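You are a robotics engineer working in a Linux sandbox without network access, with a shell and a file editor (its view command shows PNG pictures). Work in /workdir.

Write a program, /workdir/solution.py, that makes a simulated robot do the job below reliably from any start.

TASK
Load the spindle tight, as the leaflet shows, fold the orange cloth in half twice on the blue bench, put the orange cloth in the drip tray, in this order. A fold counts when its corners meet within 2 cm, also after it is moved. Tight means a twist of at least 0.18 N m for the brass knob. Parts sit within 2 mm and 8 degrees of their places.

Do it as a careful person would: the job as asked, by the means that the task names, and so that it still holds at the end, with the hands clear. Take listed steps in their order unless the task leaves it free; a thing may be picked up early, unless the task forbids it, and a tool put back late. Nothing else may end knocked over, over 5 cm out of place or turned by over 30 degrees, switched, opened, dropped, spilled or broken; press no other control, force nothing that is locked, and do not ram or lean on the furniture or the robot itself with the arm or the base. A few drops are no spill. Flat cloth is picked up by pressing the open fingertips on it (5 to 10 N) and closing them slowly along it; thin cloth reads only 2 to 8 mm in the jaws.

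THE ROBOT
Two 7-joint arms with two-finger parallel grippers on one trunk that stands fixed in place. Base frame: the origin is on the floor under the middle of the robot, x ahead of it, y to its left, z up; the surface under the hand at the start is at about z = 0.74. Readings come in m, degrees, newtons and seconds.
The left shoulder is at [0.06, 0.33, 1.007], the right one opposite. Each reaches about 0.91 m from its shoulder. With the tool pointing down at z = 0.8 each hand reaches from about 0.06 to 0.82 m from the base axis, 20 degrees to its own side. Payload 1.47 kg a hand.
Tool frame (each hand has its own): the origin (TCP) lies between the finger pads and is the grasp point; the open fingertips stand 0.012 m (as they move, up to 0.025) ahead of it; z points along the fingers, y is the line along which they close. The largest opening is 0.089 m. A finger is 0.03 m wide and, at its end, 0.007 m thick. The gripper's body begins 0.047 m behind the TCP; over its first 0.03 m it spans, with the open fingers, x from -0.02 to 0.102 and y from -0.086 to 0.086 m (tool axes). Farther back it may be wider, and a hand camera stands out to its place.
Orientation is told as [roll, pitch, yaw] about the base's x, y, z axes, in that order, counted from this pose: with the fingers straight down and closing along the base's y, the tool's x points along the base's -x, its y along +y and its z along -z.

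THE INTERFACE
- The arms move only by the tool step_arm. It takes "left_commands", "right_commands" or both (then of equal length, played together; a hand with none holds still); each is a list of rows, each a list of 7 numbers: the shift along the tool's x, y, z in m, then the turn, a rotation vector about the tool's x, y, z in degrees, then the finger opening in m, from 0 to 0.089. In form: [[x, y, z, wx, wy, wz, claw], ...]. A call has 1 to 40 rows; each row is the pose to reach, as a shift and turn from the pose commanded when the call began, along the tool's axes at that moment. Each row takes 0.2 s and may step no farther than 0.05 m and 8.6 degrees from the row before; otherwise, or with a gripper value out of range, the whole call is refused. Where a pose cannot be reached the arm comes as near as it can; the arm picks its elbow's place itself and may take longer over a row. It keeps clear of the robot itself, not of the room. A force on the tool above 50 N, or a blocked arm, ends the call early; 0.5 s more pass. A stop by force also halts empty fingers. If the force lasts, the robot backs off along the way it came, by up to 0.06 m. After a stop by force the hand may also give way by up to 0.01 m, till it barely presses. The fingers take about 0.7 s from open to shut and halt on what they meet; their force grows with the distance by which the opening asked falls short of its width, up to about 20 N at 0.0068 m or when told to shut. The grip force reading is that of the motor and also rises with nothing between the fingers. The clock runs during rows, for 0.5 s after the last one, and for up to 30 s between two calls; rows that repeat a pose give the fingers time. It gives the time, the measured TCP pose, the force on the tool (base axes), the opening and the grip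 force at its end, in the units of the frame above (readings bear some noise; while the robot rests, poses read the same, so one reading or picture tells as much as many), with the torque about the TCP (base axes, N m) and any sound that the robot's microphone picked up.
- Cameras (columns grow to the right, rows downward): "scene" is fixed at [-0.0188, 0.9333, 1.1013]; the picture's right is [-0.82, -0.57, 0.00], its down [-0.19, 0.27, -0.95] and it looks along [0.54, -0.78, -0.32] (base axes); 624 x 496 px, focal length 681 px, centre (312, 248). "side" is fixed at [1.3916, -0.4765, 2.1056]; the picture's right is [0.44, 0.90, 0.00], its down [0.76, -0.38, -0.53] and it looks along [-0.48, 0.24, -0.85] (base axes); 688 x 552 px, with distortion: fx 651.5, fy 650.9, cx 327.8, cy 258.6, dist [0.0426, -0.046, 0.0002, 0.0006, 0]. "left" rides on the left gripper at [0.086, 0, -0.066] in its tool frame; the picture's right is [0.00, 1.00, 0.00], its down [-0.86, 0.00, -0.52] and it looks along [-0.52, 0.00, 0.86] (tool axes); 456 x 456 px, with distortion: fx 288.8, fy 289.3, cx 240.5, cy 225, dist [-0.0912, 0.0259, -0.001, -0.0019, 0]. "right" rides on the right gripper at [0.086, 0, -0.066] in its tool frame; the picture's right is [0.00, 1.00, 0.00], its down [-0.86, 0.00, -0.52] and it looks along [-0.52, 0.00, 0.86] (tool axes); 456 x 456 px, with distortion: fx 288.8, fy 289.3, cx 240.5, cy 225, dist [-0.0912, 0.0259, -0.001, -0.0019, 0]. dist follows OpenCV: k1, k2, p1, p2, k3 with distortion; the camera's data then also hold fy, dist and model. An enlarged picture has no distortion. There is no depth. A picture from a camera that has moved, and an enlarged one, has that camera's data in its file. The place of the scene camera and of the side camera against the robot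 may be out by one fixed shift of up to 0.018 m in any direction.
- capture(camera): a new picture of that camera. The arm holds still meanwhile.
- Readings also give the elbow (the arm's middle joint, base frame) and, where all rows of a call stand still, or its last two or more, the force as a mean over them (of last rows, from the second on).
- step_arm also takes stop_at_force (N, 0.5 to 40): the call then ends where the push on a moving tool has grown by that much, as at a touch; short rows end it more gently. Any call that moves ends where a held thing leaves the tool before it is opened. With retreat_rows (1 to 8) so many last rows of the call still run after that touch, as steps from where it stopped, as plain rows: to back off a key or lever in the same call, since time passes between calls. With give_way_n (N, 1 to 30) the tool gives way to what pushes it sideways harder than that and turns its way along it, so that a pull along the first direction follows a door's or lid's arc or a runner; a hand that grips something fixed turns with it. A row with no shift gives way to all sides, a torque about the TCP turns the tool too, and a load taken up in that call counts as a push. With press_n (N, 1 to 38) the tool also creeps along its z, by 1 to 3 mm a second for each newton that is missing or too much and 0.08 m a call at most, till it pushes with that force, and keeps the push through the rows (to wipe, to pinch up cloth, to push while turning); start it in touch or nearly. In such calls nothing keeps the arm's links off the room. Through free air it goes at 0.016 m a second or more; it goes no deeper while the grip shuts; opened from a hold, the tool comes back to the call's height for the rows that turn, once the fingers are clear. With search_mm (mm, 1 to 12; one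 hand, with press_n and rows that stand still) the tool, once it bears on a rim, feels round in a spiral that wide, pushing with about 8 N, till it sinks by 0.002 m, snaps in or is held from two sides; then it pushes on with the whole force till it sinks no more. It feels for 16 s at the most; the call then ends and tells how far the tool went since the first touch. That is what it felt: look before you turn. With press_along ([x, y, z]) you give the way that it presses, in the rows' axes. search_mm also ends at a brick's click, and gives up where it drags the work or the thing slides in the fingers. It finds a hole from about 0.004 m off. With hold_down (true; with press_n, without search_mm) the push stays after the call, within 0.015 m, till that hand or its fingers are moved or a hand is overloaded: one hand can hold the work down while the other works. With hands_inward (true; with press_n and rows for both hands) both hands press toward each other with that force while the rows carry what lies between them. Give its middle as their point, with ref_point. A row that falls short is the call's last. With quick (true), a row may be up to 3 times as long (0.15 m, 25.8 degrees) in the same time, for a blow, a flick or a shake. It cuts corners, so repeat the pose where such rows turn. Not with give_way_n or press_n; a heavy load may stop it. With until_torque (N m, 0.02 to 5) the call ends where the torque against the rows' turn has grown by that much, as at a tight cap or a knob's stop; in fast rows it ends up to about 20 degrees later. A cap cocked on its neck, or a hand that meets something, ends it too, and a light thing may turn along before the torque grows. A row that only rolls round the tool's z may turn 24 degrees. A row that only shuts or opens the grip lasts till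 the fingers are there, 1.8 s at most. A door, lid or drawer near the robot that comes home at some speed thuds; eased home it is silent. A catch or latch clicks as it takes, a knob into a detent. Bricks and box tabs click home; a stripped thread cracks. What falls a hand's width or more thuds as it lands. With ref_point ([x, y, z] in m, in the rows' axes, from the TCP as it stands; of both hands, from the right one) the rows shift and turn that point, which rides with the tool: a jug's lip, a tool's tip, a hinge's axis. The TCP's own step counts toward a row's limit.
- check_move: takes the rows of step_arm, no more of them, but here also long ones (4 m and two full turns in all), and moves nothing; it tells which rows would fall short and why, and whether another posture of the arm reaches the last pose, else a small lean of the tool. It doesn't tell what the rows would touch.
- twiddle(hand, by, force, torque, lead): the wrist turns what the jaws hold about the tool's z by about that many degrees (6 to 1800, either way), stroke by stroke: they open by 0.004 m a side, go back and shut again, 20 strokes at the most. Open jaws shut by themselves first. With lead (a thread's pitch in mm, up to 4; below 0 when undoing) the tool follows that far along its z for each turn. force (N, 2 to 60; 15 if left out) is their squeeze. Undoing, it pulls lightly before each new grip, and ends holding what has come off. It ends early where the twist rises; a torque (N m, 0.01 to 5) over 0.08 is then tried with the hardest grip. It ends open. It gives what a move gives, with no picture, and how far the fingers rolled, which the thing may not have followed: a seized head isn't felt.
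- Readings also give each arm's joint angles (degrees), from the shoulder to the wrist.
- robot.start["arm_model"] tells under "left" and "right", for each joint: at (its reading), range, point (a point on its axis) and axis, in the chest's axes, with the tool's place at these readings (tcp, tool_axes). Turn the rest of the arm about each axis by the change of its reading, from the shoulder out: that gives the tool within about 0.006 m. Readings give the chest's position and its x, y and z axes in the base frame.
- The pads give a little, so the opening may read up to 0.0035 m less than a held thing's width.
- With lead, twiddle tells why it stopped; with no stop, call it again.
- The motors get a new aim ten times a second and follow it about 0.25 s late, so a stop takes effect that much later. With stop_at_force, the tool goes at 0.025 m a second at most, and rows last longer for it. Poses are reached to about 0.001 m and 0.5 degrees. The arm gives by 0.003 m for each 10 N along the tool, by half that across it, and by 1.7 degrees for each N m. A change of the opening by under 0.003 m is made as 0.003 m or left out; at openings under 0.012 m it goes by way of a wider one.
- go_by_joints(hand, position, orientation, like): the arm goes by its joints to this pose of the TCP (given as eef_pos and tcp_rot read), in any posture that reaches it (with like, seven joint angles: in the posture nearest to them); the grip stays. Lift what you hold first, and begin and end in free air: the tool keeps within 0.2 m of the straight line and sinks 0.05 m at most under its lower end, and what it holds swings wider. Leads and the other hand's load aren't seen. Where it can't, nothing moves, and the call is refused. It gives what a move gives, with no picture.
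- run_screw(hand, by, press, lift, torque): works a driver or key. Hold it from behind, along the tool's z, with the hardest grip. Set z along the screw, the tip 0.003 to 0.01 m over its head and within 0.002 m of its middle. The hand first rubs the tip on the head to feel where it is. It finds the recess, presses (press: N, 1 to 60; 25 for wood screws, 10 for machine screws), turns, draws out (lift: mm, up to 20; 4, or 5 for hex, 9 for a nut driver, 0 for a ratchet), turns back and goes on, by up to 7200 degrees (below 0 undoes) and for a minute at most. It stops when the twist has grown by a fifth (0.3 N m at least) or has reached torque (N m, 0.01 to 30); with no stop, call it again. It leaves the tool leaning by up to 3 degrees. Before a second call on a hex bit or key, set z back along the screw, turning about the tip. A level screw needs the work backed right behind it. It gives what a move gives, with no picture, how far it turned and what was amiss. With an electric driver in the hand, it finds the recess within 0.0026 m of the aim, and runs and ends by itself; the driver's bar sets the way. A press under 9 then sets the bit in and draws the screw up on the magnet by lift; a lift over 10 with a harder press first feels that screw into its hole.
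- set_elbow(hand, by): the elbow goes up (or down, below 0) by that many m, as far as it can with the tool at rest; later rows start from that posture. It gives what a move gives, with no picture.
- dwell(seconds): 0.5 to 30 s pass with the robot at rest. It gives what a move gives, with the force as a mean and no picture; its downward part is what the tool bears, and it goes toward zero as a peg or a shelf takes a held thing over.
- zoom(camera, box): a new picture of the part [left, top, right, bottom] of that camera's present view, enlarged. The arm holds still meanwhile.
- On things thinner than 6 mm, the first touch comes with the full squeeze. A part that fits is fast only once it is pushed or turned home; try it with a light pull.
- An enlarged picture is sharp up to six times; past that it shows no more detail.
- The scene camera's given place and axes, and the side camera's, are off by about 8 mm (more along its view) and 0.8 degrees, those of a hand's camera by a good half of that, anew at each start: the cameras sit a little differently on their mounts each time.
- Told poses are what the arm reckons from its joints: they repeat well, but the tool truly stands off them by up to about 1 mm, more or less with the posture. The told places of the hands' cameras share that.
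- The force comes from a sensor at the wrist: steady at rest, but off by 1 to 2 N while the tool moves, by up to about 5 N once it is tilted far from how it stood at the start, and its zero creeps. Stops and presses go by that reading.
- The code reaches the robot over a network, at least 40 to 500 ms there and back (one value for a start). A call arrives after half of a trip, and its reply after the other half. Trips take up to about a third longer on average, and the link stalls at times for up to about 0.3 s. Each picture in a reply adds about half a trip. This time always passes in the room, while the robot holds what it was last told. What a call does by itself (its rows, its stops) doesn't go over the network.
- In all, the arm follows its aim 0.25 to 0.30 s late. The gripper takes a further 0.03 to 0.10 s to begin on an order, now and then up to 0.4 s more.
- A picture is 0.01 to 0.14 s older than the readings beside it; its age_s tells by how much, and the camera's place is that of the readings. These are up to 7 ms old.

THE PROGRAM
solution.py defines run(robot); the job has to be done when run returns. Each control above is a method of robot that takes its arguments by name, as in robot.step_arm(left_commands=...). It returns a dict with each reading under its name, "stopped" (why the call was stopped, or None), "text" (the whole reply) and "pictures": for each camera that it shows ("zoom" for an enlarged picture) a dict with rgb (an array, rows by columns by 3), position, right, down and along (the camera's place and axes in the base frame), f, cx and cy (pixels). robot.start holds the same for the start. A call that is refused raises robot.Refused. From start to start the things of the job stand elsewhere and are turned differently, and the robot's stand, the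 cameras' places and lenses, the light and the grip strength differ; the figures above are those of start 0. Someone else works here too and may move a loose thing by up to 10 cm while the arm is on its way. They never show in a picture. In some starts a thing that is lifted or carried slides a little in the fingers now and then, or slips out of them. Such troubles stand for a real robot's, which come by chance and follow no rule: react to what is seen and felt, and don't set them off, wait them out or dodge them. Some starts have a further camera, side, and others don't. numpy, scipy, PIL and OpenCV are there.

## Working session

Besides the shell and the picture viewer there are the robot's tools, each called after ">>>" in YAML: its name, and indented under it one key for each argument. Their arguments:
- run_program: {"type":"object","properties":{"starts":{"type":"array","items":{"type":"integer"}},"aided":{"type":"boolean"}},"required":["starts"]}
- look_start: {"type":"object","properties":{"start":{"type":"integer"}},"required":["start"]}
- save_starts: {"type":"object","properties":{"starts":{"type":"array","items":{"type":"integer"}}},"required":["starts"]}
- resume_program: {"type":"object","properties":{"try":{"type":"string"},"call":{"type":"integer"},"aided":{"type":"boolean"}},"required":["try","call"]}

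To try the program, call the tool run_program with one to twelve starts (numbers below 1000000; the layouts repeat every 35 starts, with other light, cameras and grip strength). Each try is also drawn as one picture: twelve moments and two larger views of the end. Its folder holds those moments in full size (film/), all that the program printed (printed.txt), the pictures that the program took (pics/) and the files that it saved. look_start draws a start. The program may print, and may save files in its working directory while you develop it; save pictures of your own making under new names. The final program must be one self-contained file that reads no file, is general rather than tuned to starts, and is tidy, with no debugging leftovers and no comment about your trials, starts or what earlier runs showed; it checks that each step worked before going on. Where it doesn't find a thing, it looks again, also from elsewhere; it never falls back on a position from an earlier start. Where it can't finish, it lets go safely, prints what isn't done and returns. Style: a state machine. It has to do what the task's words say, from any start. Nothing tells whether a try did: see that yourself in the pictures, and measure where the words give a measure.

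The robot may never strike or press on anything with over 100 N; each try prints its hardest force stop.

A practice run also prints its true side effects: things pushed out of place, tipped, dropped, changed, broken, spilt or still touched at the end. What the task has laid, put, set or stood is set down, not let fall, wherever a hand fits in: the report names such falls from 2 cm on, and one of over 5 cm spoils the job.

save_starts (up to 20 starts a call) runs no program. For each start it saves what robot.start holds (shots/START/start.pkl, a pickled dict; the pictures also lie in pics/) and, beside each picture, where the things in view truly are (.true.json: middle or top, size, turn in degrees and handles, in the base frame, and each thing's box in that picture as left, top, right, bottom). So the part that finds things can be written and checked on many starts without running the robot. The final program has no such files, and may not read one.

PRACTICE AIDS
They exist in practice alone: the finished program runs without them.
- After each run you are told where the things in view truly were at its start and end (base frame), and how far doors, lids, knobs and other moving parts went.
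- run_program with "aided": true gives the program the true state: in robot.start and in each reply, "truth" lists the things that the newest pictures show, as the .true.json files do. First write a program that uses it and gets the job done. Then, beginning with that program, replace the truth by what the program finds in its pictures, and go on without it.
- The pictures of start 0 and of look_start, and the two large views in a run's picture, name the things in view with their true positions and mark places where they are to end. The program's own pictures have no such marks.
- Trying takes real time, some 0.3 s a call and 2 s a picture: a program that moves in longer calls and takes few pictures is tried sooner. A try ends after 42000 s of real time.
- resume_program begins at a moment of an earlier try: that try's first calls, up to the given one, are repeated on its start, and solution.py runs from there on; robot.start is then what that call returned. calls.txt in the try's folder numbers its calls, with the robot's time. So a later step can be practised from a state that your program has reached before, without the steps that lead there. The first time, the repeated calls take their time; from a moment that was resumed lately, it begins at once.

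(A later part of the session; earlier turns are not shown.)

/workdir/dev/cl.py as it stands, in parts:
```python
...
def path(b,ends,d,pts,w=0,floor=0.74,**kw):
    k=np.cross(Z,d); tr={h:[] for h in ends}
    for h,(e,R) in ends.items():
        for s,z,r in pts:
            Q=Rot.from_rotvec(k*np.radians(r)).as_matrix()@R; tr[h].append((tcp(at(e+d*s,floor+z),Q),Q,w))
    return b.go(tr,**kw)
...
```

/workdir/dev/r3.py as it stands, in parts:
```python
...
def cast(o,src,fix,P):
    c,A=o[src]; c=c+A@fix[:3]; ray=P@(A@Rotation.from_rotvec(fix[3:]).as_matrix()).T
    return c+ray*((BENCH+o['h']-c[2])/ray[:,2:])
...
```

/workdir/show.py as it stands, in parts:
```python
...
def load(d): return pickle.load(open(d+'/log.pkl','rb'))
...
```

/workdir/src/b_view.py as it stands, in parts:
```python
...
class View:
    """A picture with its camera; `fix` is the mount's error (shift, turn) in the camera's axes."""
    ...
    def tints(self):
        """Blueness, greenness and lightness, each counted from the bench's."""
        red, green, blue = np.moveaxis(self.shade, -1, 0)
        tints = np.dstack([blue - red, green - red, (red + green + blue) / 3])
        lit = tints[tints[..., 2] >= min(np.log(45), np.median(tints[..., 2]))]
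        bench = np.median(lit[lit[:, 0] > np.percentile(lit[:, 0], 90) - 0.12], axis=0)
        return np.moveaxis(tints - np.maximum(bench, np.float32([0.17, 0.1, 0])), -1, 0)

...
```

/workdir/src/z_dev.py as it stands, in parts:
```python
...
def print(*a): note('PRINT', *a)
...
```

>>> run_program:
  starts: [456,459,462,465,468,471,474,477,480,483,486,489]

```text
start 456: the program ran to its end; ended at 603 s after 287 calls; force stops 0; side effects: none; picture: runs/103_start456/film.png
truly, at the start (base frame, m): dipping spindle middle [0.522, 0.353, 0.795], turned 2.0 degrees; white spacer middle [0.336, 0.17, 0.747], turned -94.0 degrees; large stator middle [0.546, 0.117, 0.75], turned 91.0 degrees; white spacer middle [0.568, 0.232, 0.747], turned -135.0 degrees; medium stator middle [0.338, 0.302, 0.748], turned 107.0 degrees; white spacer middle [0.568, 0.186, 0.747], turned 140.0 degrees; small stator middle [0.482, 0.198, 0.747], turned -11.0 degrees; brass knob middle [0.38, 0.07, 0.751], turned -130.0 degrees; orange cloth middle [0.428, -0.146, 0.741], its own corners [[0.296, 0.014, 0.741], [0.265, -0.273, 0.741], [0.561, -0.305, 0.741], [0.588, -0.023, 0.741]], 100% lying open; blue bench top [0.55, -0.1, 0.74], turned -90.0 degrees; drip tray top [0.444, -0.431, 0.744], turned -88.0 degrees; leaflet middle [0.757, 0.189, 0.873], turned -96.0 degrees; drip tray middle [0.444, -0.431, 0.75], turned -88.0 degrees
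truly, at the end (base frame, m): dipping spindle middle [0.524, 0.358, 0.795], turned 2.0 degrees; white spacer middle [0.524, 0.358, 0.82], turned -94.0 degrees; large stator middle [0.525, 0.357, 0.772], turned 91.0 degrees; white spacer middle [0.525, 0.358, 0.755], turned -135.0 degrees; medium stator middle [0.524, 0.358, 0.804], turned 108.0 degrees; white spacer middle [0.524, 0.357, 0.789], turned 141.0 degrees; small stator middle [0.524, 0.358, 0.834], turned -10.0 degrees; brass knob middle [0.524, 0.358, 0.853], turned 166.0 degrees; orange cloth middle [0.451, -0.43, 0.748], its own corners [[0.52, -0.358, 0.748], [0.517, -0.358, 0.747], [0.519, -0.365, 0.745], [0.517, -0.361, 0.75]], 27% lying open; blue bench top [0.55, -0.1, 0.74], turned -90.0 degrees; drip tray top [0.444, -0.431, 0.744], turned -88.0 degrees; drip tray middle [0.444, -0.431, 0.75], turned -88.0 degrees
The spindle is loaded tight and the folded cloth lies in the drip tray.

start 459: the program ran to its end; ended at 596 s after 289 calls; force stops 0; side effects: none; picture: runs/103_start459/film.png
truly, at the start (base frame, m): dipping spindle middle [0.346, 0.17, 0.795], turned 110.0 degrees; white spacer middle [0.237, 0.098, 0.747], turned -141.0 degrees; large stator middle [0.476, 0.114, 0.75], turned -16.0 degrees; white spacer middle [0.404, 0.028, 0.747], turned -97.0 degrees; medium stator middle [0.463, 0.275, 0.748], turned -55.0 degrees; white spacer middle [0.546, 0.055, 0.747], turned -29.0 degrees; small stator middle [0.283, 0.263, 0.747], turned -148.0 degrees; brass knob middle [0.47, 0.214, 0.751], turned 57.0 degrees; orange cloth middle [0.379, -0.179, 0.741], its own corners [[0.224, -0.042, 0.741], [0.237, -0.33, 0.741], [0.535, -0.316, 0.741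], [0.518, -0.033, 0.741]], 100% lying open; blue bench top [0.55, -0.15, 0.74], turned -90.0 degrees; drip tray top [0.43, -0.535, 0.744], turned -71.0 degrees; leaflet middle [0.738, 0.141, 0.873], turned -87.0 degrees; drip tray middle [0.43, -0.535, 0.75], turned -71.0 degrees
truly, at the end (base frame, m): dipping spindle middle [0.348, 0.174, 0.795], turned 109.0 degrees; white spacer middle [0.348, 0.175, 0.755], turned -141.0 degrees; large stator middle [0.348, 0.175, 0.772], turned -17.0 degrees; white spacer middle [0.348, 0.175, 0.789], turned -97.0 degrees; medium stator middle [0.348, 0.175, 0.804], turned -54.0 degrees; white spacer middle [0.348, 0.174, 0.82], turned -28.0 degrees; small stator middle [0.348, 0.174, 0.834], turned -149.0 degrees; brass knob middle [0.348, 0.174, 0.853], turned -18.0 degrees; orange cloth middle [0.43, -0.533, 0.747], its own corners [[0.474, -0.443, 0.748], [0.47, -0.444, 0.746], [0.476, -0.45, 0.745], [0.472, -0.447, 0.75]], 26% lying open; blue bench top [0.55, -0.15, 0.74], turned -90.0 degrees; drip tray top [0.43, -0.535, 0.744], turned -71.0 degrees; drip tray middle [0.43, -0.535, 0.75], turned -71.0 degrees
The spindle is loaded tight and the folded cloth lies in the drip tray.

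start 462: the program ran to its end; ended at 670 s after 320 calls; force stops 0; side effects: none; picture: runs/103_start462/film.png
truly, at the start (base frame, m): dipping spindle middle [0.499, 0.163, 0.795], turned -7.0 degrees; white spacer middle [0.421, 0.426, 0.747], turned -90.0 degrees; large stator middle [0.613, 0.157, 0.75], turned -47.0 degrees; white spacer middle [0.367, 0.436, 0.747], turned -107.0 degrees; medium stator middle [0.432, 0.353, 0.748], turned 52.0 degrees; white spacer middle [0.553, 0.239, 0.747], turned -25.0 degrees; small stator middle [0.504, 0.276, 0.747], turned -84.0 degrees; brass knob middle [0.339, 0.141, 0.751], turned -92.0 degrees; orange cloth middle [0.542, -0.066, 0.741], its own corners [[0.383, 0.067, 0.741], [0.404, -0.221, 0.741], [0.701, -0.199, 0.741], [0.677, 0.083, 0.741]], 100% lying open; blue bench top [0.65, -0.05, 0.74], turned -90.0 degrees; drip tray top [0.496, -0.378, 0.744], turned -91.0 degrees
truly, at the end (base frame, m): dipping spindle middle [0.503, 0.164, 0.795], turned 0.0 degrees; white spacer middle [0.503, 0.164, 0.789], turned -86.0 degrees; large stator middle [0.503, 0.164, 0.772], turned -34.0 degrees; white spacer middle [0.503, 0.164, 0.82], turned -97.0 degrees; medium stator middle [0.503, 0.164, 0.804], turned 53.0 degrees; white spacer middle [0.503, 0.164, 0.755], turned -16.0 degrees; small stator middle [0.503, 0.164, 0.834], turned -81.0 degrees; brass knob middle [0.503, 0.164, 0.853], turned -124.0 degrees; orange cloth middle [0.495, -0.383, 0.747], its own corners [[0.568, -0.314, 0.748], [0.566, -0.315, 0.747], [0.57, -0.323, 0.745], [0.564, -0.318, 0.75]], 26% lying open; blue bench top [0.65, -0.05, 0.74], turned -90.0 degrees; drip tray top [0.496, -0.378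, 0.744], turned -91.0 degrees; drip tray middle [0.496, -0.378, 0.75], turned -91.0 degrees
thread: the spacer has left the fingers
The spindle is loaded tight and the folded cloth lies in the drip tray.

start 465: the program ran to its end; ended at 612 s after 330 calls; force stops 0; side effects: none; picture: runs/103_start465/film.png
truly, at the start (base frame, m): dipping spindle middle [0.512, 0.092, 0.795], turned 5.0 degrees; white spacer middle [0.487, 0.429, 0.747], turned -30.0 degrees; large stator middle [0.527, 0.356, 0.75], turned 94.0 degrees; white spacer middle [0.418, 0.199, 0.747], turned 179.0 degrees; medium stator middle [0.665, 0.217, 0.748], turned -137.0 degrees; white spacer middle [0.578, 0.076, 0.747], turned 177.0 degrees; small stator middle [0.622, 0.289, 0.747], turned -6.0 degrees; brass knob middle [0.665, 0.111, 0.751], turned 67.0 degrees; orange cloth middle [0.6, -0.112, 0.741], its own corners [[0.434, 0.013, 0.741], [0.472, -0.276, 0.741], [0.766, -0.237, 0.741], [0.727, 0.044, 0.741]], 100% lying open; blue bench top [0.7, -0.1, 0.74], turned -90.0 degrees; drip tray top [0.54, -0.395, 0.744], turned -75.0 degrees; drip tray middle [0.54, -0.395, 0.75], turned -75.0 degrees; leaflet middle [0.847, 0.212, 0.873], turned -88.0 degrees
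truly, at the end (base frame, m): dipping spindle middle [0.518, 0.096, 0.795], turned 5.0 degrees; white spacer middle [0.518, 0.097, 0.82], turned -32.0 degrees; large stator middle [0.518, 0.096, 0.772], turned 94.0 degrees; white spacer middle [0.518, 0.096, 0.789], turned -80.0 degrees; medium stator middle [0.518, 0.096, 0.804], turned -136.0 degrees; white spacer middle [0.518, 0.097, 0.755], turned -72.0 degrees; small stator middle [0.518, 0.096, 0.834], turned -13.0 degrees; brass knob middle [0.518, 0.096, 0.853], turned -154.0 degrees; orange cloth middle [0.544, -0.399, 0.748], its own corners [[0.594, -0.312, 0.748], [0.59, -0.313, 0.747], [0.593, -0.318, 0.745], [0.592, -0.315, 0.75]], 27% lying open; blue bench top [0.7, -0.1, 0.74], turned -90.0 degrees; drip tray top [0.54, -0.398, 0.744], turned -76.0 degrees; drip tray middle [0.54, -0.398, 0.75], turned -76.0 degrees
lift_off: stopped in row 5 (left hand): the held thing left the tool; the commanded pose is now the measured one
fetch: the spacer is not where it was
The spindle is loaded tight and the folded cloth lies in the drip tray.

start 468: the program ran to its end; ended at 599 s after 290 calls; force stops 0; side effects: none; picture: runs/103_start468/film.png
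truly, at the start (base frame, m): dipping spindle middle [0.447, 0.276, 0.795], turned 151.0 degrees; white spacer middle [0.467, 0.374, 0.747], turned -138.0 degrees; large stator middle [0.618, 0.401, 0.75], turned -42.0 degrees; white spacer middle [0.349, 0.121, 0.747], turned -111.0 degrees; medium stator middle [0.41, 0.485, 0.748], turned 115.0 degrees; white spacer middle [0.63, 0.31, 0.747], turned 86.0 degrees; small stator middle [0.372, 0.392, 0.747], turned 37.0 degrees; brass knob middle [0.614, 0.508, 0.751], turned -74.0 degrees; orange cloth middle [0.549, 0.045, 0.741], its own corners [[0.439, 0.221, 0.741], [0.37, -0.06, 0.741], [0.66, -0.13, 0.741], [0.724, 0.146, 0.741]], 100% lying open; blue bench top [0.65, 0.05, 0.74], turned -90.0 degrees; drip tray top [0.55, -0.312, 0.744], turned -82.0 degrees; drip tray middle [0.55, -0.312, 0.75], turned -82.0 degrees; leaflet middle [0.855, 0.347, 0.873], turned -97.0 degrees
truly, at the end (base frame, m): dipping spindle middle [0.446, 0.288, 0.795], turned 145.0 degrees; white spacer middle [0.446, 0.288, 0.755], turned -144.0 degrees; large stator middle [0.447, 0.288, 0.772], turned -46.0 degrees; white spacer middle [0.447, 0.288, 0.789], turned -117.0 degrees; medium stator middle [0.447, 0.288, 0.804], turned 118.0 degrees; white spacer middle [0.447, 0.288, 0.82], turned 82.0 degrees; small stator middle [0.447, 0.288, 0.834], turned 26.0 degrees; brass knob middle [0.446, 0.288, 0.853], turned -61.0 degrees; orange cloth middle [0.549, -0.315, 0.748], its own corners [[0.611, -0.236, 0.748], [0.607, -0.237, 0.747], [0.611, -0.244, 0.745], [0.608, -0.238, 0.75]], 26% lying open; blue bench top [0.65, 0.05, 0.74], turned -90.0 degrees; drip tray top [0.55, -0.312, 0.744], turned -82.0 degrees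; drip tray middle [0.55, -0.312, 0.75], turned -82.0 degrees
The spindle is loaded tight and the folded cloth lies in the drip tray.

start 471: the program ran to its end; ended at 669 s after 310 calls; force stops 0; side effects: none; picture: runs/103_start471/film.png
truly, at the start (base frame, m): dipping spindle middle [0.673, 0.193, 0.795], turned -51.0 degrees; white spacer middle [0.645, 0.286, 0.747], turned 118.0 degrees; large stator middle [0.409, 0.466, 0.75], turned 166.0 degrees; white spacer middle [0.547, 0.31, 0.747], turned -93.0 degrees; medium stator middle [0.438, 0.255, 0.748], turned 54.0 degrees; white spacer middle [0.331, 0.331, 0.747], turned 52.0 degrees; small stator middle [0.426, 0.127, 0.747], turned -173.0 degrees; brass knob middle [0.537, 0.23, 0.751], turned -108.0 degrees; orange cloth middle [0.511, -0.033, 0.741], its own corners [[0.386, 0.129, 0.751], [0.345, -0.157, 0.741], [0.64, -0.196, 0.741], [0.673, 0.087, 0.741]], 99% lying open; blue bench top [0.65, -0.05, 0.74], turned -90.0 degrees; drip tray top [0.564, -0.416, 0.744], turned -102.0 degrees
truly, at the end (base frame, m): dipping spindle middle [0.678, 0.193, 0.795], turned -52.0 degrees; white spacer middle [0.678, 0.193, 0.755], turned 138.0 degrees; large stator middle [0.679, 0.194, 0.772], turned -121.0 degrees; white spacer middle [0.678, 0.193, 0.789], turned -93.0 degrees; medium stator middle [0.678, 0.194, 0.804], turned 54.0 degrees; white spacer middle [0.678, 0.193, 0.82], turned 53.0 degrees; small stator middle [0.678, 0.193, 0.834], turned -174.0 degrees; brass knob middle [0.678, 0.193, 0.853], turned 176.0 degrees; orange cloth middle [0.563, -0.428, 0.748], its own corners [[0.649, -0.374, 0.752], [0.645, -0.376, 0.747], [0.646, -0.381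, 0.745], [0.644, -0.375, 0.753]], 26% lying open; blue bench top [0.65, -0.05, 0.74], turned -90.0 degrees; drip tray top [0.564, -0.416, 0.744], turned -102.0 degrees; drip tray middle [0.564, -0.416, 0.75], turned -102.0 degrees
lift_off: stopped in row 6 (left hand): the held thing left the tool; the commanded pose is now the measured one
The spindle is loaded tight and the folded cloth lies in the drip tray.

start 474: the program ran to its end; ended at 811 s after 419 calls; force stops 0; side effects: none; picture: runs/103_start474/film.png
truly, at the start (base frame, m): dipping spindle middle [0.552, 0.344, 0.795], turned -31.0 degrees; white spacer middle [0.428, 0.45, 0.747], turned -173.0 degrees; large stator middle [0.554, 0.221, 0.75], turned 4.0 degrees; white spacer middle [0.427, 0.33, 0.747], turned 79.0 degrees; medium stator middle [0.512, 0.14, 0.748], turned 178.0 degrees; white spacer middle [0.399, 0.29, 0.747], turned 179.0 degrees; small stator middle [0.394, 0.194, 0.747], turned -18.0 degrees; brass knob middle [0.39, 0.139, 0.751], turned 68.0 degrees; orange cloth middle [0.556, -0.073, 0.741], its own corners [[0.41, 0.074, 0.741], [0.405, -0.215, 0.741], [0.703, -0.22, 0.741], [0.704, 0.064, 0.741]], 100% lying open; blue bench top [0.65, -0.05, 0.74], turned -90.0 degrees; drip tray top [0.507, -0.403, 0.744], turned -87.0 degrees
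truly, at the end (base frame, m): dipping spindle middle [0.555, 0.348, 0.795], turned -31.0 degrees; white spacer middle [0.555, 0.348, 0.82], turned -174.0 degrees; large stator middle [0.555, 0.348, 0.772], turned 3.0 degrees; white spacer middle [0.555, 0.348, 0.755], turned 79.0 degrees; medium stator middle [0.555, 0.348, 0.804], turned 178.0 degrees; white spacer middle [0.555, 0.349, 0.789], turned 179.0 degrees; small stator middle [0.555, 0.348, 0.834], turned -19.0 degrees; brass knob middle [0.555, 0.348, 0.853], turned 36.0 degrees; orange cloth middle [0.482, -0.047, 0.744], its own corners [[0.553, 0.027, 0.742], [0.548, 0.025, 0.741], [0.553, 0.011, 0.741], [0.55, 0.023, 0.745]], 26% lying open; blue bench top [0.65, -0.05, 0.74], turned -90.0 degrees; drip tray top [0.507, -0.403, 0.744], turned -87.0 degrees; drip tray middle [0.507, -0.403, 0.75], turned -87.0 degrees
stow: the drip tray is nowhere to be seen
stow: the drip tray is nowhere to be seen
stow: the drip tray is nowhere to be seen
stow: the drip tray is nowhere to be seen
stow: the drip tray is nowhere to be seen
stow: the drip tray is nowhere to be seen
stow: the drip tray is nowhere to be seen
stow: the drip tray is nowhere to be seen
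stow: the drip tray is nowhere to be seen
stow: the drip tray is nowhere to be seen
stow: the drip tray is nowhere to be seen
Not done: the cloth is not in the drip tray.

start 477: the program ran to its end; ended at 657 s after 307 calls; force stops 0; side effects: none; picture: runs/103_start477/film.png
truly, at the start (base frame, m): dipping spindle middle [0.547, 0.162, 0.795], turned 127.0 degrees; white spacer middle [0.293, 0.134, 0.747], turned 157.0 degrees; large stator middle [0.436, 0.251, 0.75], turned 37.0 degrees; white spacer middle [0.311, 0.341, 0.747], turned -157.0 degrees; medium stator middle [0.41, 0.432, 0.748], turned -137.0 degrees; white spacer middle [0.296, 0.297, 0.747], turned 125.0 degrees; small stator middle [0.344, 0.286, 0.747], turned -171.0 degrees; brass knob middle [0.602, 0.269, 0.751], turned 177.0 degrees; orange cloth middle [0.42, -0.075, 0.741], its own corners [[0.244, 0.035, 0.741], [0.305, -0.248, 0.741], [0.596, -0.185, 0.741], [0.533, 0.092, 0.741]], 100% lying open; blue bench top [0.55, -0.05, 0.74], turned -90.0 degrees; drip tray top [0.478, -0.426, 0.744], turned -107.0 degrees; leaflet middle [0.756, 0.252, 0.873], turned -90.0 degrees
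truly, at the end (base frame, m): dipping spindle middle [0.549, 0.165, 0.795], turned 130.0 degrees; white spacer middle [0.549, 0.165, 0.755], turned -99.0 degrees; large stator middle [0.549, 0.164, 0.772], turned 42.0 degrees; white spacer middle [0.549, 0.165, 0.82], turned -175.0 degrees; medium stator middle [0.549, 0.164, 0.804], turned -139.0 degrees; white spacer middle [0.549, 0.165, 0.789], turned 130.0 degrees; small stator middle [0.549, 0.165, 0.834], turned -171.0 degrees; brass knob middle [0.549, 0.165, 0.853], turned -123.0 degrees; orange cloth middle [0.473, -0.432, 0.747], its own corners [[0.559, -0.38, 0.749], [0.556, -0.38, 0.747], [0.556, -0.387, 0.745], [0.556, -0.383, 0.75]], 27% lying open; blue bench top [0.55, -0.05, 0.74], turned -90.0 degrees; drip tray top [0.478, -0.426, 0.744], turned -107.0 degrees; drip tray middle [0.478, -0.426, 0.75], turned -107.0 degrees
fetch: the spacer is not where it was
The spindle is loaded tight and the folded cloth lies in the drip tray.

start 480: the program ran to its end; ended at 688 s after 303 calls; force stops 0; side effects: none; picture: runs/103_start480/film.png
truly, at the start (base frame, m): dipping spindle middle [0.316, 0.334, 0.795], turned 141.0 degrees; white spacer middle [0.283, 0.144, 0.747], turned -83.0 degrees; large stator middle [0.577, 0.213, 0.75], turned 83.0 degrees; white spacer middle [0.454, 0.249, 0.747], turned -151.0 degrees; medium stator middle [0.541, 0.134, 0.748], turned 94.0 degrees; white spacer middle [0.341, 0.084, 0.747], turned 148.0 degrees; small stator middle [0.521, 0.396, 0.747], turned 19.0 degrees; brass knob middle [0.258, 0.248, 0.751], turned -110.0 degrees; orange cloth middle [0.416, -0.115, 0.741], its own corners [[0.303, 0.059, 0.741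], [0.239, -0.222, 0.741], [0.529, -0.289, 0.741], [0.589, -0.012, 0.741]], 100% lying open; blue bench top [0.55, -0.1, 0.74], turned -90.0 degrees; drip tray top [0.498, -0.487, 0.744], turned -116.0 degrees
truly, at the end (base frame, m): dipping spindle middle [0.319, 0.338, 0.795], turned 142.0 degrees; white spacer middle [0.319, 0.338, 0.789], turned -81.0 degrees; large stator middle [0.319, 0.338, 0.772], turned 79.0 degrees; white spacer middle [0.319, 0.338, 0.755], turned -139.0 degrees; medium stator middle [0.319, 0.338, 0.804], turned 99.0 degrees; white spacer middle [0.319, 0.338, 0.82], turned 137.0 degrees; small stator middle [0.319, 0.338, 0.834], turned 20.0 degrees; brass knob middle [0.319, 0.338, 0.853], turned 156.0 degrees; orange cloth middle [0.503, -0.491, 0.748], its own corners [[0.596, -0.453, 0.748], [0.591, -0.451, 0.746], [0.593, -0.462, 0.745], [0.593, -0.457, 0.75]], 26% lying open; blue bench top [0.55, -0.1, 0.74], turned -90.0 degrees; drip tray top [0.498, -0.487, 0.744], turned -116.0 degrees; drip tray middle [0.498, -0.487, 0.75], turned -116.0 degrees
The spindle is loaded tight and the folded cloth lies in the drip tray.

start 483: the program ran to its end; ended at 754 s after 377 calls; force stops 0; side effects: none; picture: runs/103_start483/film.png
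truly, at the start (base frame, m): dipping spindle middle [0.468, 0.16, 0.795], turned -137.0 degrees; white spacer middle [0.455, 0.373, 0.747], turned -92.0 degrees; large stator middle [0.364, 0.342, 0.75], turned -133.0 degrees; white spacer middle [0.392, 0.241, 0.747], turned 40.0 degrees; medium stator middle [0.563, 0.316, 0.748], turned -68.0 degrees; white spacer middle [0.253, 0.128, 0.747], turned 50.0 degrees; small stator middle [0.566, 0.452, 0.747], turned -155.0 degrees; brass knob middle [0.27, 0.24, 0.751], turned -23.0 degrees; orange cloth middle [0.426, -0.094, 0.741], its own corners [[0.264, 0.036, 0.741], [0.291, -0.252, 0.741], [0.588, -0.224, 0.741], [0.558, 0.058, 0.741]], 100% lying open; blue bench top [0.55, -0.05, 0.74], turned -90.0 degrees; drip tray top [0.461, -0.418, 0.744], turned -124.0 degrees; leaflet middle [0.719, 0.276, 0.873], turned -87.0 degrees
truly, at the end (base frame, m): dipping spindle middle [0.469, 0.161, 0.795], turned -132.0 degrees; white spacer middle [0.469, 0.161, 0.789], turned -88.0 degrees; large stator middle [0.469, 0.161, 0.772], turned -129.0 degrees; white spacer middle [0.469, 0.161, 0.755], turned 45.0 degrees; medium stator middle [0.469, 0.161, 0.804], turned -63.0 degrees; white spacer middle [0.468, 0.161, 0.82], turned 54.0 degrees; small stator middle [0.469, 0.161, 0.834], turned 168.0 degrees; brass knob middle [0.469, 0.161, 0.853], turned 13.0 degrees; orange cloth middle [0.459, -0.428, 0.747], its own corners [[0.556, -0.402, 0.748], [0.553, -0.4, 0.746], [0.552, -0.409, 0.745], [0.552, -0.404, 0.75]], 27% lying open; blue bench top [0.55, -0.05, 0.74], turned -90.0 degrees; drip tray top [0.461, -0.418, 0.744], turned -124.0 degrees; drip tray middle [0.461, -0.418, 0.75], turned -124.0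 degrees
put_down: stopped in row 5 (left hand): the held thing left the tool; the commanded pose is now the measured one
put_down: stopped in row 14 (left hand): the held thing left the tool; the commanded pose is now the measured one
The spindle is loaded tight and the folded cloth lies in the drip tray.

start 486: the program ran to its end; ended at 649 s after 288 calls; force stops 0; side effects: none; picture: runs/103_start486/film.png
truly, at the start (base frame, m): dipping spindle middle [0.373, 0.436, 0.795], turned 19.0 degrees; white spacer middle [0.583, 0.433, 0.747], turned 55.0 degrees; large stator middle [0.527, 0.159, 0.75], turned -33.0 degrees; white spacer middle [0.526, 0.266, 0.747], turned 124.0 degrees; medium stator middle [0.519, 0.378, 0.748], turned -105.0 degrees; white spacer middle [0.676, 0.103, 0.747], turned -177.0 degrees; small stator middle [0.466, 0.265, 0.747], turned 48.0 degrees; brass knob middle [0.579, 0.311, 0.751], turned 109.0 degrees; orange cloth middle [0.56, -0.088, 0.741], its own corners [[0.388, 0.027, 0.741], [0.44, -0.256, 0.741], [0.733, -0.203, 0.741], [0.679, 0.075, 0.741]], 100% lying open; blue bench top [0.65, -0.05, 0.74], turned -90.0 degrees; drip tray top [0.509, -0.398, 0.744], turned -64.0 degrees; drip tray middle [0.509, -0.398, 0.75], turned -64.0 degrees
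truly, at the end (base frame, m): dipping spindle middle [0.376, 0.439, 0.795], turned 20.0 degrees; white spacer middle [0.376, 0.439, 0.755], turned 55.0 degrees; large stator middle [0.376, 0.439, 0.772], turned -32.0 degrees; white spacer middle [0.376, 0.439, 0.789], turned 127.0 degrees; medium stator middle [0.376, 0.439, 0.804], turned -106.0 degrees; white spacer middle [0.376, 0.439, 0.82], turned -179.0 degrees; small stator middle [0.376, 0.439, 0.834], turned 46.0 degrees; brass knob middle [0.376, 0.439, 0.853], turned -176.0 degrees; orange cloth middle [0.513, -0.398, 0.747], its own corners [[0.547, -0.304, 0.748], [0.548, -0.305, 0.746], [0.554, -0.312, 0.745], [0.546, -0.31, 0.75]], 27% lying open; blue bench top [0.65, -0.05, 0.74], turned -90.0 degrees; drip tray top [0.509, -0.398, 0.744], turned -64.0 degrees; drip tray middle [0.509, -0.398, 0.75], turned -64.0 degrees
The spindle is loaded tight and the folded cloth lies in the drip tray.

start 489: the program ran to its end; ended at 588 s after 289 calls; force stops 0; side effects: none; picture: runs/103_start489/film.png
truly, at the start (base frame, m): dipping spindle middle [0.431, 0.261, 0.795], turned -48.0 degrees; white spacer middle [0.605, 0.191, 0.747], turned -63.0 degrees; large stator middle [0.618, 0.25, 0.75], turned 170.0 degrees; white spacer middle [0.348, 0.228, 0.747], turned 137.0 degrees; medium stator middle [0.495, 0.386, 0.748], turned -151.0 degrees; white spacer middle [0.471, 0.136, 0.747], turned -30.0 degrees; small stator middle [0.398, 0.147, 0.747], turned 155.0 degrees; brass knob middle [0.608, 0.146, 0.751], turned -106.0 degrees; orange cloth middle [0.49, -0.078, 0.741], its own corners [[0.329, 0.052, 0.741], [0.355, -0.235, 0.741], [0.652, -0.208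, 0.741], [0.623, 0.075, 0.741]], 100% lying open; blue bench top [0.65, -0.05, 0.74], turned -90.0 degrees; drip tray top [0.59, -0.376, 0.744], turned -72.0 degrees; drip tray middle [0.59, -0.376, 0.75], turned -72.0 degrees
truly, at the end (base frame, m): dipping spindle middle [0.432, 0.26, 0.795], turned -49.0 degrees; white spacer middle [0.433, 0.26, 0.82], turned -66.0 degrees; large stator middle [0.433, 0.26, 0.772], turned 168.0 degrees; white spacer middle [0.433, 0.26, 0.755], turned 136.0 degrees; medium stator middle [0.433, 0.26, 0.804], turned -154.0 degrees; white spacer middle [0.433, 0.26, 0.789], turned -32.0 degrees; small stator middle [0.433, 0.26, 0.834], turned 148.0 degrees; brass knob middle [0.432, 0.26, 0.853], turned -4.0 degrees; orange cloth middle [0.596, -0.38, 0.748], its own corners [[0.638, -0.289, 0.748], [0.635, -0.29, 0.746], [0.639, -0.296, 0.745], [0.637, -0.292, 0.75]], 26% lying open; blue bench top [0.65, -0.05, 0.74], turned -90.0 degrees; drip tray top [0.59, -0.376, 0.744], turned -72.0 degrees; drip tray middle [0.59, -0.376, 0.75], turned -72.0 degrees
The spindle is loaded tight and the folded cloth lies in the drip tray.
```

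```bash
cd /workdir; ls runs/103_start474/pics | tail -22 | tr '\n' ' '; cat > /tmp/tr.py <<'E'
import sys, json, glob, cv2, numpy as np
note = lambda *a: None
exec(''.join(open(f'/workdir/src/{n}.py').read() for n in ('a_core', 'b_view', 'c_vision')))
F = sorted(glob.glob('/workdir/runs/103_start474/pics/*right.png'))[-3:]
print(F, open(F[0][:-3] + 'json').read()[:600])
rows = []
for f in F:
    p = json.load(open(f[:-3] + 'json')); p['rgb'] = cv2.imread(f)[..., ::-1].copy(); v = View(p, np.zeros(6))
    g = lambda a: cv2.cvtColor(np.uint8(np.clip(a, 0, 1) * 255), cv2.COLOR_GRAY2BGR)
    rows.append(np.hstack([cv2.imread(f), g(v.bench), g(v.tints[0] + 0.7)]))
cv2.imwrite('/workdir/v.png', cv2.resize(np.vstack(rows), None, fx=0.75, fy=0.75))
E
python3 /tmp/tr.py
```

```text
425_right.json 425_right.png 427_right.json 427_right.png 429_right.json 429_right.png 437_left.json 437_left.png 440_right.json 440_right.png 442_right.json 442_right.png 444_right.json 444_right.png 453_left.json 453_left.png 456_right.json 456_right.png 458_right.json 458_right.png 460_right.json 460_right.png ['/workdir/runs/103_start474/pics/456_right.png', '/workdir/runs/103_start474/pics/458_right.png', '/workdir/runs/103_start474/pics/460_right.png'] {"position": [0.4618, -0.4197, 1.171], "right": [-0.2227, -0.9749, 0.0035], "down": [-0.9749, 0.2227, 0.0013], "along": [-0.0021, -0.0031, -1.0], "f": 288.8, "cx": 240.5, "cy": 225.0, "fy": 289.3, "dist": [-0.0912, 0.0259, -0.001, -0.0019, 0], "model": "radial", "age_s": 0.102}
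```

View /workdir/v.png

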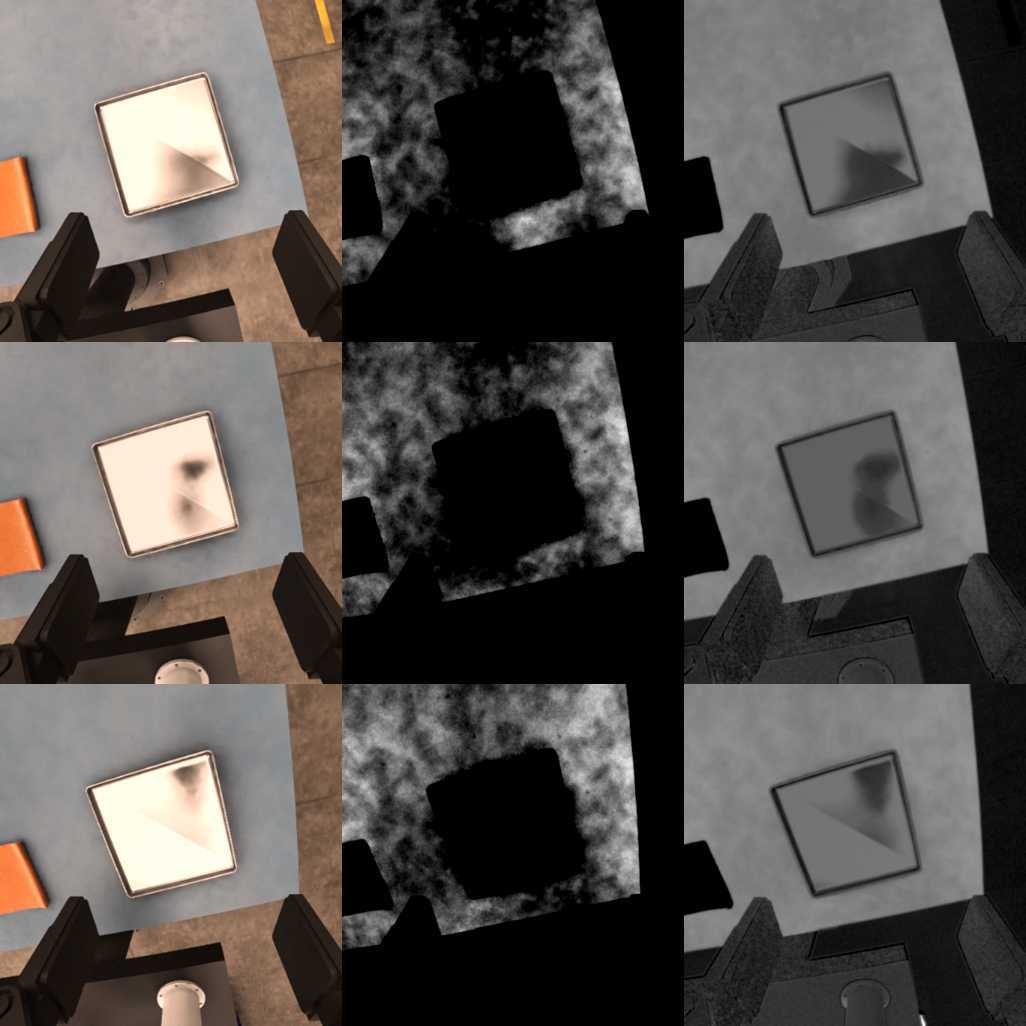

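>>> save_starts:
  starts: [1000,1001,1002,1003,1004,1005,1006,1007,1008,1009,1010,1011,1012,1013,1014,1015,1016,1017,1018,474]

```text
shots/1000: start.pkl, pics/000_scene.true.json, pics/000_right.true.json, pics/000_left.true.json, pics/000_side.true.json
shots/1001: start.pkl, pics/000_scene.true.json, pics/000_right.true.json, pics/000_left.true.json, pics/000_side.true.json
shots/1002: start.pkl, pics/000_scene.true.json, pics/000_right.true.json, pics/000_left.true.json, pics/000_side.true.json
shots/1003: start.pkl, pics/000_scene.true.json, pics/000_right.true.json, pics/000_left.true.json, pics/000_side.true.json
shots/1004: start.pkl, pics/000_scene.true.json, pics/000_right.true.json, pics/000_left.true.json, pics/000_side.true.json
shots/1005: start.pkl, pics/000_scene.true.json, pics/000_right.true.json, pics/000_left.true.json, pics/000_side.true.json
shots/1006: start.pkl, pics/000_scene.true.json, pics/000_right.true.json, pics/000_left.true.json, pics/000_side.true.json
shots/1007: start.pkl, pics/000_scene.true.json, pics/000_right.true.json, pics/000_left.true.json, pics/000_side.true.json
shots/1008: start.pkl, pics/000_scene.true.json, pics/000_right.true.json, pics/000_left.true.json, pics/000_side.true.json
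shots/1009: start.pkl, pics/000_scene.true.json, pics/000_right.true.json, pics/000_left.true.json, pics/000_side.true.json
shots/1010: start.pkl, pics/000_scene.true.json, pics/000_right.true.json, pics/000_left.true.json, pics/000_side.true.json
shots/1011: start.pkl, pics/000_scene.true.json, pics/000_right.true.json, pics/000_left.true.json, pics/000_side.true.json
shots/1012: start.pkl, pics/000_scene.true.json, pics/000_right.true.json, pics/000_left.true.json, pics/000_side.true.json
shots/1013: start.pkl, pics/000_scene.true.json, pics/000_right.true.json, pics/000_left.true.json, pics/000_side.true.json
shots/1014: start.pkl, pics/000_scene.true.json, pics/000_right.true.json, pics/000_left.true.json, pics/000_side.true.json
shots/1015: start.pkl, pics/000_scene.true.json, pics/000_right.true.json, pics/000_left.true.json, pics/000_side.true.json
shots/1016: start.pkl, pics/000_scene.true.json, pics/000_right.true.json, pics/000_left.true.json, pics/000_side.true.json
shots/1017: start.pkl, pics/000_scene.true.json, pics/000_right.true.json, pics/000_left.true.json, pics/000_side.true.json
shots/1018: start.pkl, pics/000_scene.true.json, pics/000_right.true.json, pics/000_left.true.json, pics/000_side.true.json
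shots/474: start.pkl, pics/000_scene.true.json, pics/000_right.true.json, pics/000_left.true.json, pics/000_side.true.json
```

```bash
cd /workdir; ls shots | wc -l; ls shots | sort -n | tr '\n' ' '; ls shots/1000 shots/1000/pics; du -sh shots; ls dev
```

```text
60
0 1 2 3 4 5 6 7 8 9 10 11 12 13 14 15 16 17 18 19 20 21 22 23 24 25 26 27 28 29 30 31 32 33 34 35 36 37 38 39 474 1000 1001 1002 1003 1004 1005 1006 1007 1008 1009 1010 1011 1012 1013 1014 1015 1016 1017 1018 shots/1000:
pics
start.pkl

shots/1000/pics:
000_left.json
000_left.png
000_left.true.json
000_right.json
000_right.png
000_right.true.json
000_scene.json
000_scene.png
000_scene.true.json
000_side.json
000_side.png
000_side.true.json
286M	shots
cl.py
data.py
e1.py
e10.py
e11.py
e12.py
e13.py
e14.py
e15.py
e16.py
e17.py
e18.py
e19.py
e2.py
e20.py
e21.py
e22.py
e23.py
e24.py
e3.py
e4.py
e5.py
e6.py
e7.py
e8.py
e9.py
far.py
gen_res.py
gen_res2.py
kin.py
lay.py
mock.py
r1.py
r2.py
r3.py
r4.py
r5.py
t1.py
t10.py
t11.py
t12.py
t13.py
t14.py
t15.py
t16.py
t17.py
t18.py
t19.py
t2.py
t20.py
t21.py
t22.py
t23.py
t24.py
t3.py
t4.py
t5.py
t6.py
t7.py
t8.py
t9.py
truth.py
x_base.py
```

```bash
cd /workdir && cat > dev/cast.py <<'E'
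import glob, pickle, os, cv2, numpy as np
F = '/workdir/dev/cast.pkl'; R = pickle.load(open(F, 'rb')) if os.path.exists(F) else {}
for d in glob.glob('/workdir/shots/*'):
    s = int(d.split('/')[-1])
    for h in ('left', 'right'):
        if (s, h) in R: continue
        im = cv2.imread(f'{d}/pics/000_{h}.png')[..., ::-1].astype(np.float32)
        r, g, b = np.moveaxis(np.log(cv2.GaussianBlur(im, (0, 0), 0.7) + 8), -1, 0)
        T = np.dstack([b - r, g - r, (r + g + b) / 3]); lit = T[..., 2] >= min(np.log(45), np.median(T[..., 2]))
        m = lit & (T[..., 0] > np.percentile(T[..., 0][lit], 90) - 0.12); ref = np.median(T[m], axis=0)
        me = cv2.erode(m.astype(np.uint8), None, iterations=4) > 0
        noise = (T[..., 0] - cv2.GaussianBlur(T[..., 0], (0, 0), 2))[me].std()
        gr = cv2.cvtColor(im, cv2.COLOR_RGB2GRAY); e = lambda x: np.percentile(np.hypot(*np.gradient(x)), 99.5)
        R[s, h] = np.r_[ref[:2], np.exp(ref[2]) - 8, noise, e(cv2.GaussianBlur(gr, (0, 0), 0.5)) / e(cv2.GaussianBlur(gr, (0, 0), 2)), (im.min(2) > 250).mean()]
pickle.dump(R, open(F, 'wb'))
K = list(R); A = np.array([R[k] for k in K]); np.set_printoptions(precision=3, suppress=True, linewidth=200)
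A = np.c_[A, A[:, 1] - A[:, 0] / 2]
print(len(K))
for i, n in enumerate('blue green light noise sharp clipped tint'.split()):
    o = np.argsort(A[:, i]); f = lambda J: ' '.join(f'{K[j][0]}{K[j][1][0]}={A[j, i]:.3g}' for j in J)
    print(n, np.percentile(A[:, i], [5, 25, 50, 75, 95]), 'sd', round(A[:, i].std(), 3), '|', f(o[:7]), '|', f(o[-7:]))
E
python3 dev/cast.py
```

```text
120
blue [0.227 0.285 0.322 0.365 0.423] sd 0.066 | 474r=-0.0199 4l=0.198 1014r=0.199 1004r=0.212 17r=0.219 32r=0.225 474l=0.227 | 5l=0.423 1007r=0.427 28l=0.431 14r=0.433 11r=0.441 27r=0.453 28r=0.472
green [0.136 0.161 0.181 0.205 0.238] sd 0.036 | 474r=-0.0171 1014r=0.105 4l=0.124 1004r=0.128 1012r=0.133 32r=0.136 474l=0.136 | 1005r=0.238 5l=0.239 5r=0.242 28l=0.242 28r=0.252 14r=0.257 27r=0.271
light [127.948 136.948 147.336 156.833 169.712] sd 13.047 | 25r=116 25l=121 32r=124 36l=124 28l=125 28r=128 4l=128 | 1016r=170 1007l=171 7r=171 1006r=173 1008r=174 27l=174 7l=180
noise [0.003 0.003 0.004 0.005 0.007] sd 0.001 | 1010l=0.00252 24l=0.00254 22l=0.00258 18l=0.00262 8l=0.00262 9l=0.00266 20r=0.00266 | 36r=0.00653 29r=0.00672 1002r=0.00674 1010r=0.00689 19r=0.00693 11r=0.00697 22r=0.00709
sharp [1.83  2.059 2.245 2.414 2.72 ] sd 0.273 | 0l=1.73 1013r=1.73 35r=1.74 12r=1.76 1001l=1.78 30r=1.81 34l=1.83 | 31l=2.72 1015l=2.72 28l=2.73 39l=2.74 31r=2.75 29l=2.8 1007l=2.83
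clipped [0.    0.    0.    0.003 0.033] sd 0.015 | 3r=0 5r=0 474r=0 474l=0 1000r=0 1016l=0 9r=0 | 6l=0.0325 1016r=0.0341 1007l=0.0421 12l=0.062 21l=0.0668 27l=0.0844 7l=0.0882
tint [0.006 0.015 0.022 0.029 0.039] sd 0.01 | 474r=-0.00717 16l=0.000976 29r=0.00136 33l=0.00404 18l=0.00444 1014r=0.0056 1017r=0.00611 | 1002l=0.0388 35l=0.0399 14r=0.0401 1005r=0.042 9r=0.0424 7r=0.0433 27r=0.045
```

>>> save_starts:
  starts: [1019,1020,1021,1022,1023,1024,1025,1026,1027,1028,1029,1030,1031,1032,1033,1034,1035,1036,1037,1038]

```text
shots/1019: start.pkl, pics/000_scene.true.json, pics/000_right.true.json, pics/000_left.true.json, pics/000_side.true.json
shots/1020: start.pkl, pics/000_scene.true.json, pics/000_right.true.json, pics/000_left.true.json, pics/000_side.true.json
shots/1021: start.pkl, pics/000_scene.true.json, pics/000_right.true.json, pics/000_left.true.json, pics/000_side.true.json
shots/1022: start.pkl, pics/000_scene.true.json, pics/000_right.true.json, pics/000_left.true.json, pics/000_side.true.json
shots/1023: start.pkl, pics/000_scene.true.json, pics/000_right.true.json, pics/000_left.true.json, pics/000_side.true.json
shots/1024: start.pkl, pics/000_scene.true.json, pics/000_right.true.json, pics/000_left.true.json, pics/000_side.true.json
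shots/1025: start.pkl, pics/000_scene.true.json, pics/000_right.true.json, pics/000_left.true.json, pics/000_side.true.json
shots/1026: start.pkl, pics/000_scene.true.json, pics/000_right.true.json, pics/000_left.true.json, pics/000_side.true.json
shots/1027: start.pkl, pics/000_scene.true.json, pics/000_right.true.json, pics/000_left.true.json, pics/000_side.true.json
shots/1028: start.pkl, pics/000_scene.true.json, pics/000_right.true.json, pics/000_left.true.json, pics/000_side.true.json
shots/1029: start.pkl, pics/000_scene.true.json, pics/000_right.true.json, pics/000_left.true.json, pics/000_side.true.json
shots/1030: start.pkl, pics/000_scene.true.json, pics/000_right.true.json, pics/000_left.true.json, pics/000_side.true.json
shots/1031: start.pkl, pics/000_scene.true.json, pics/000_right.true.json, pics/000_left.true.json, pics/000_side.true.json
shots/1032: start.pkl, pics/000_scene.true.json, pics/000_right.true.json, pics/000_left.true.json, pics/000_side.true.json
shots/1033: start.pkl, pics/000_scene.true.json, pics/000_right.true.json, pics/000_left.true.json, pics/000_side.true.json
shots/1034: start.pkl, pics/000_scene.true.json, pics/000_right.true.json, pics/000_left.true.json, pics/000_side.true.json
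shots/1035: start.pkl, pics/000_scene.true.json, pics/000_right.true.json, pics/000_left.true.json, pics/000_side.true.json
shots/1036: start.pkl, pics/000_scene.true.json, pics/000_right.true.json, pics/000_left.true.json, pics/000_side.true.json
shots/1037: start.pkl, pics/000_scene.true.json, pics/000_right.true.json, pics/000_left.true.json, pics/000_side.true.json
shots/1038: start.pkl, pics/000_scene.true.json, pics/000_right.true.json, pics/000_left.true.json, pics/000_side.true.json
```

>>> save_starts:
  starts: [1039,1040,1041,1042,1043,1044,1045,1046,1047,1048,1049,1050,1051,1052,1053,1054,1055,1056,1057,1058]

```text
shots/1039: start.pkl, pics/000_scene.true.json, pics/000_right.true.json, pics/000_left.true.json, pics/000_side.true.json
shots/1040: start.pkl, pics/000_scene.true.json, pics/000_right.true.json, pics/000_left.true.json, pics/000_side.true.json
shots/1041: start.pkl, pics/000_scene.true.json, pics/000_right.true.json, pics/000_left.true.json, pics/000_side.true.json
shots/1042: start.pkl, pics/000_scene.true.json, pics/000_right.true.json, pics/000_left.true.json, pics/000_side.true.json
shots/1043: start.pkl, pics/000_scene.true.json, pics/000_right.true.json, pics/000_left.true.json, pics/000_side.true.json
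shots/1044: start.pkl, pics/000_scene.true.json, pics/000_right.true.json, pics/000_left.true.json, pics/000_side.true.json
shots/1045: start.pkl, pics/000_scene.true.json, pics/000_right.true.json, pics/000_left.true.json, pics/000_side.true.json
shots/1046: start.pkl, pics/000_scene.true.json, pics/000_right.true.json, pics/000_left.true.json, pics/000_side.true.json
shots/1047: start.pkl, pics/000_scene.true.json, pics/000_right.true.json, pics/000_left.true.json, pics/000_side.true.json
shots/1048: start.pkl, pics/000_scene.true.json, pics/000_right.true.json, pics/000_left.true.json, pics/000_side.true.json
shots/1049: start.pkl, pics/000_scene.true.json, pics/000_right.true.json, pics/000_left.true.json, pics/000_side.true.json
shots/1050: start.pkl, pics/000_scene.true.json, pics/000_right.true.json, pics/000_left.true.json, pics/000_side.true.json
shots/1051: start.pkl, pics/000_scene.true.json, pics/000_right.true.json, pics/000_left.true.json, pics/000_side.true.json
shots/1052: start.pkl, pics/000_scene.true.json, pics/000_right.true.json, pics/000_left.true.json, pics/000_side.true.json
shots/1053: start.pkl, pics/000_scene.true.json, pics/000_right.true.json, pics/000_left.true.json, pics/000_side.true.json
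shots/1054: start.pkl, pics/000_scene.true.json, pics/000_right.true.json, pics/000_left.true.json, pics/000_side.true.json
shots/1055: start.pkl, pics/000_scene.true.json, pics/000_right.true.json, pics/000_left.true.json, pics/000_side.true.json
shots/1056: start.pkl, pics/000_scene.true.json, pics/000_right.true.json, pics/000_left.true.json, pics/000_side.true.json
shots/1057: start.pkl, pics/000_scene.true.json, pics/000_right.true.json, pics/000_left.true.json, pics/000_side.true.json
shots/1058: start.pkl, pics/000_scene.true.json, pics/000_right.true.json, pics/000_left.true.json, pics/000_side.true.json
```

>>> save_starts:
  starts: [1059,1060,1061,1062,1063,1064,1065,1066,1067,1068,1069,1070,1071,1072,1073,1074,1075,1076,1077,1078]

```text
shots/1059: start.pkl, pics/000_scene.true.json, pics/000_right.true.json, pics/000_left.true.json, pics/000_side.true.json
shots/1060: start.pkl, pics/000_scene.true.json, pics/000_right.true.json, pics/000_left.true.json, pics/000_side.true.json
shots/1061: start.pkl, pics/000_scene.true.json, pics/000_right.true.json, pics/000_left.true.json, pics/000_side.true.json
shots/1062: start.pkl, pics/000_scene.true.json, pics/000_right.true.json, pics/000_left.true.json, pics/000_side.true.json
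shots/1063: start.pkl, pics/000_scene.true.json, pics/000_right.true.json, pics/000_left.true.json, pics/000_side.true.json
shots/1064: start.pkl, pics/000_scene.true.json, pics/000_right.true.json, pics/000_left.true.json, pics/000_side.true.json
shots/1065: start.pkl, pics/000_scene.true.json, pics/000_right.true.json, pics/000_left.true.json, pics/000_side.true.json
shots/1066: start.pkl, pics/000_scene.true.json, pics/000_right.true.json, pics/000_left.true.json, pics/000_side.true.json
shots/1067: start.pkl, pics/000_scene.true.json, pics/000_right.true.json, pics/000_left.true.json, pics/000_side.true.json
shots/1068: start.pkl, pics/000_scene.true.json, pics/000_right.true.json, pics/000_left.true.json, pics/000_side.true.json
shots/1069: start.pkl, pics/000_scene.true.json, pics/000_right.true.json, pics/000_left.true.json, pics/000_side.true.json
shots/1070: start.pkl, pics/000_scene.true.json, pics/000_right.true.json, pics/000_left.true.json, pics/000_side.true.json
shots/1071: start.pkl, pics/000_scene.true.json, pics/000_right.true.json, pics/000_left.true.json, pics/000_side.true.json
shots/1072: start.pkl, pics/000_scene.true.json, pics/000_right.true.json, pics/000_left.true.json, pics/000_side.true.json
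shots/1073: start.pkl, pics/000_scene.true.json, pics/000_right.true.json, pics/000_left.true.json, pics/000_side.true.json
shots/1074: start.pkl, pics/000_scene.true.json, pics/000_right.true.json, pics/000_left.true.json, pics/000_side.true.json
shots/1075: start.pkl, pics/000_scene.true.json, pics/000_right.true.json, pics/000_left.true.json, pics/000_side.true.json
shots/1076: start.pkl, pics/000_scene.true.json, pics/000_right.true.json, pics/000_left.true.json, pics/000_side.true.json
shots/1077: start.pkl, pics/000_scene.true.json, pics/000_right.true.json, pics/000_left.true.json, pics/000_side.true.json
shots/1078: start.pkl, pics/000_scene.true.json, pics/000_right.true.json, pics/000_left.true.json, pics/000_side.true.json
```

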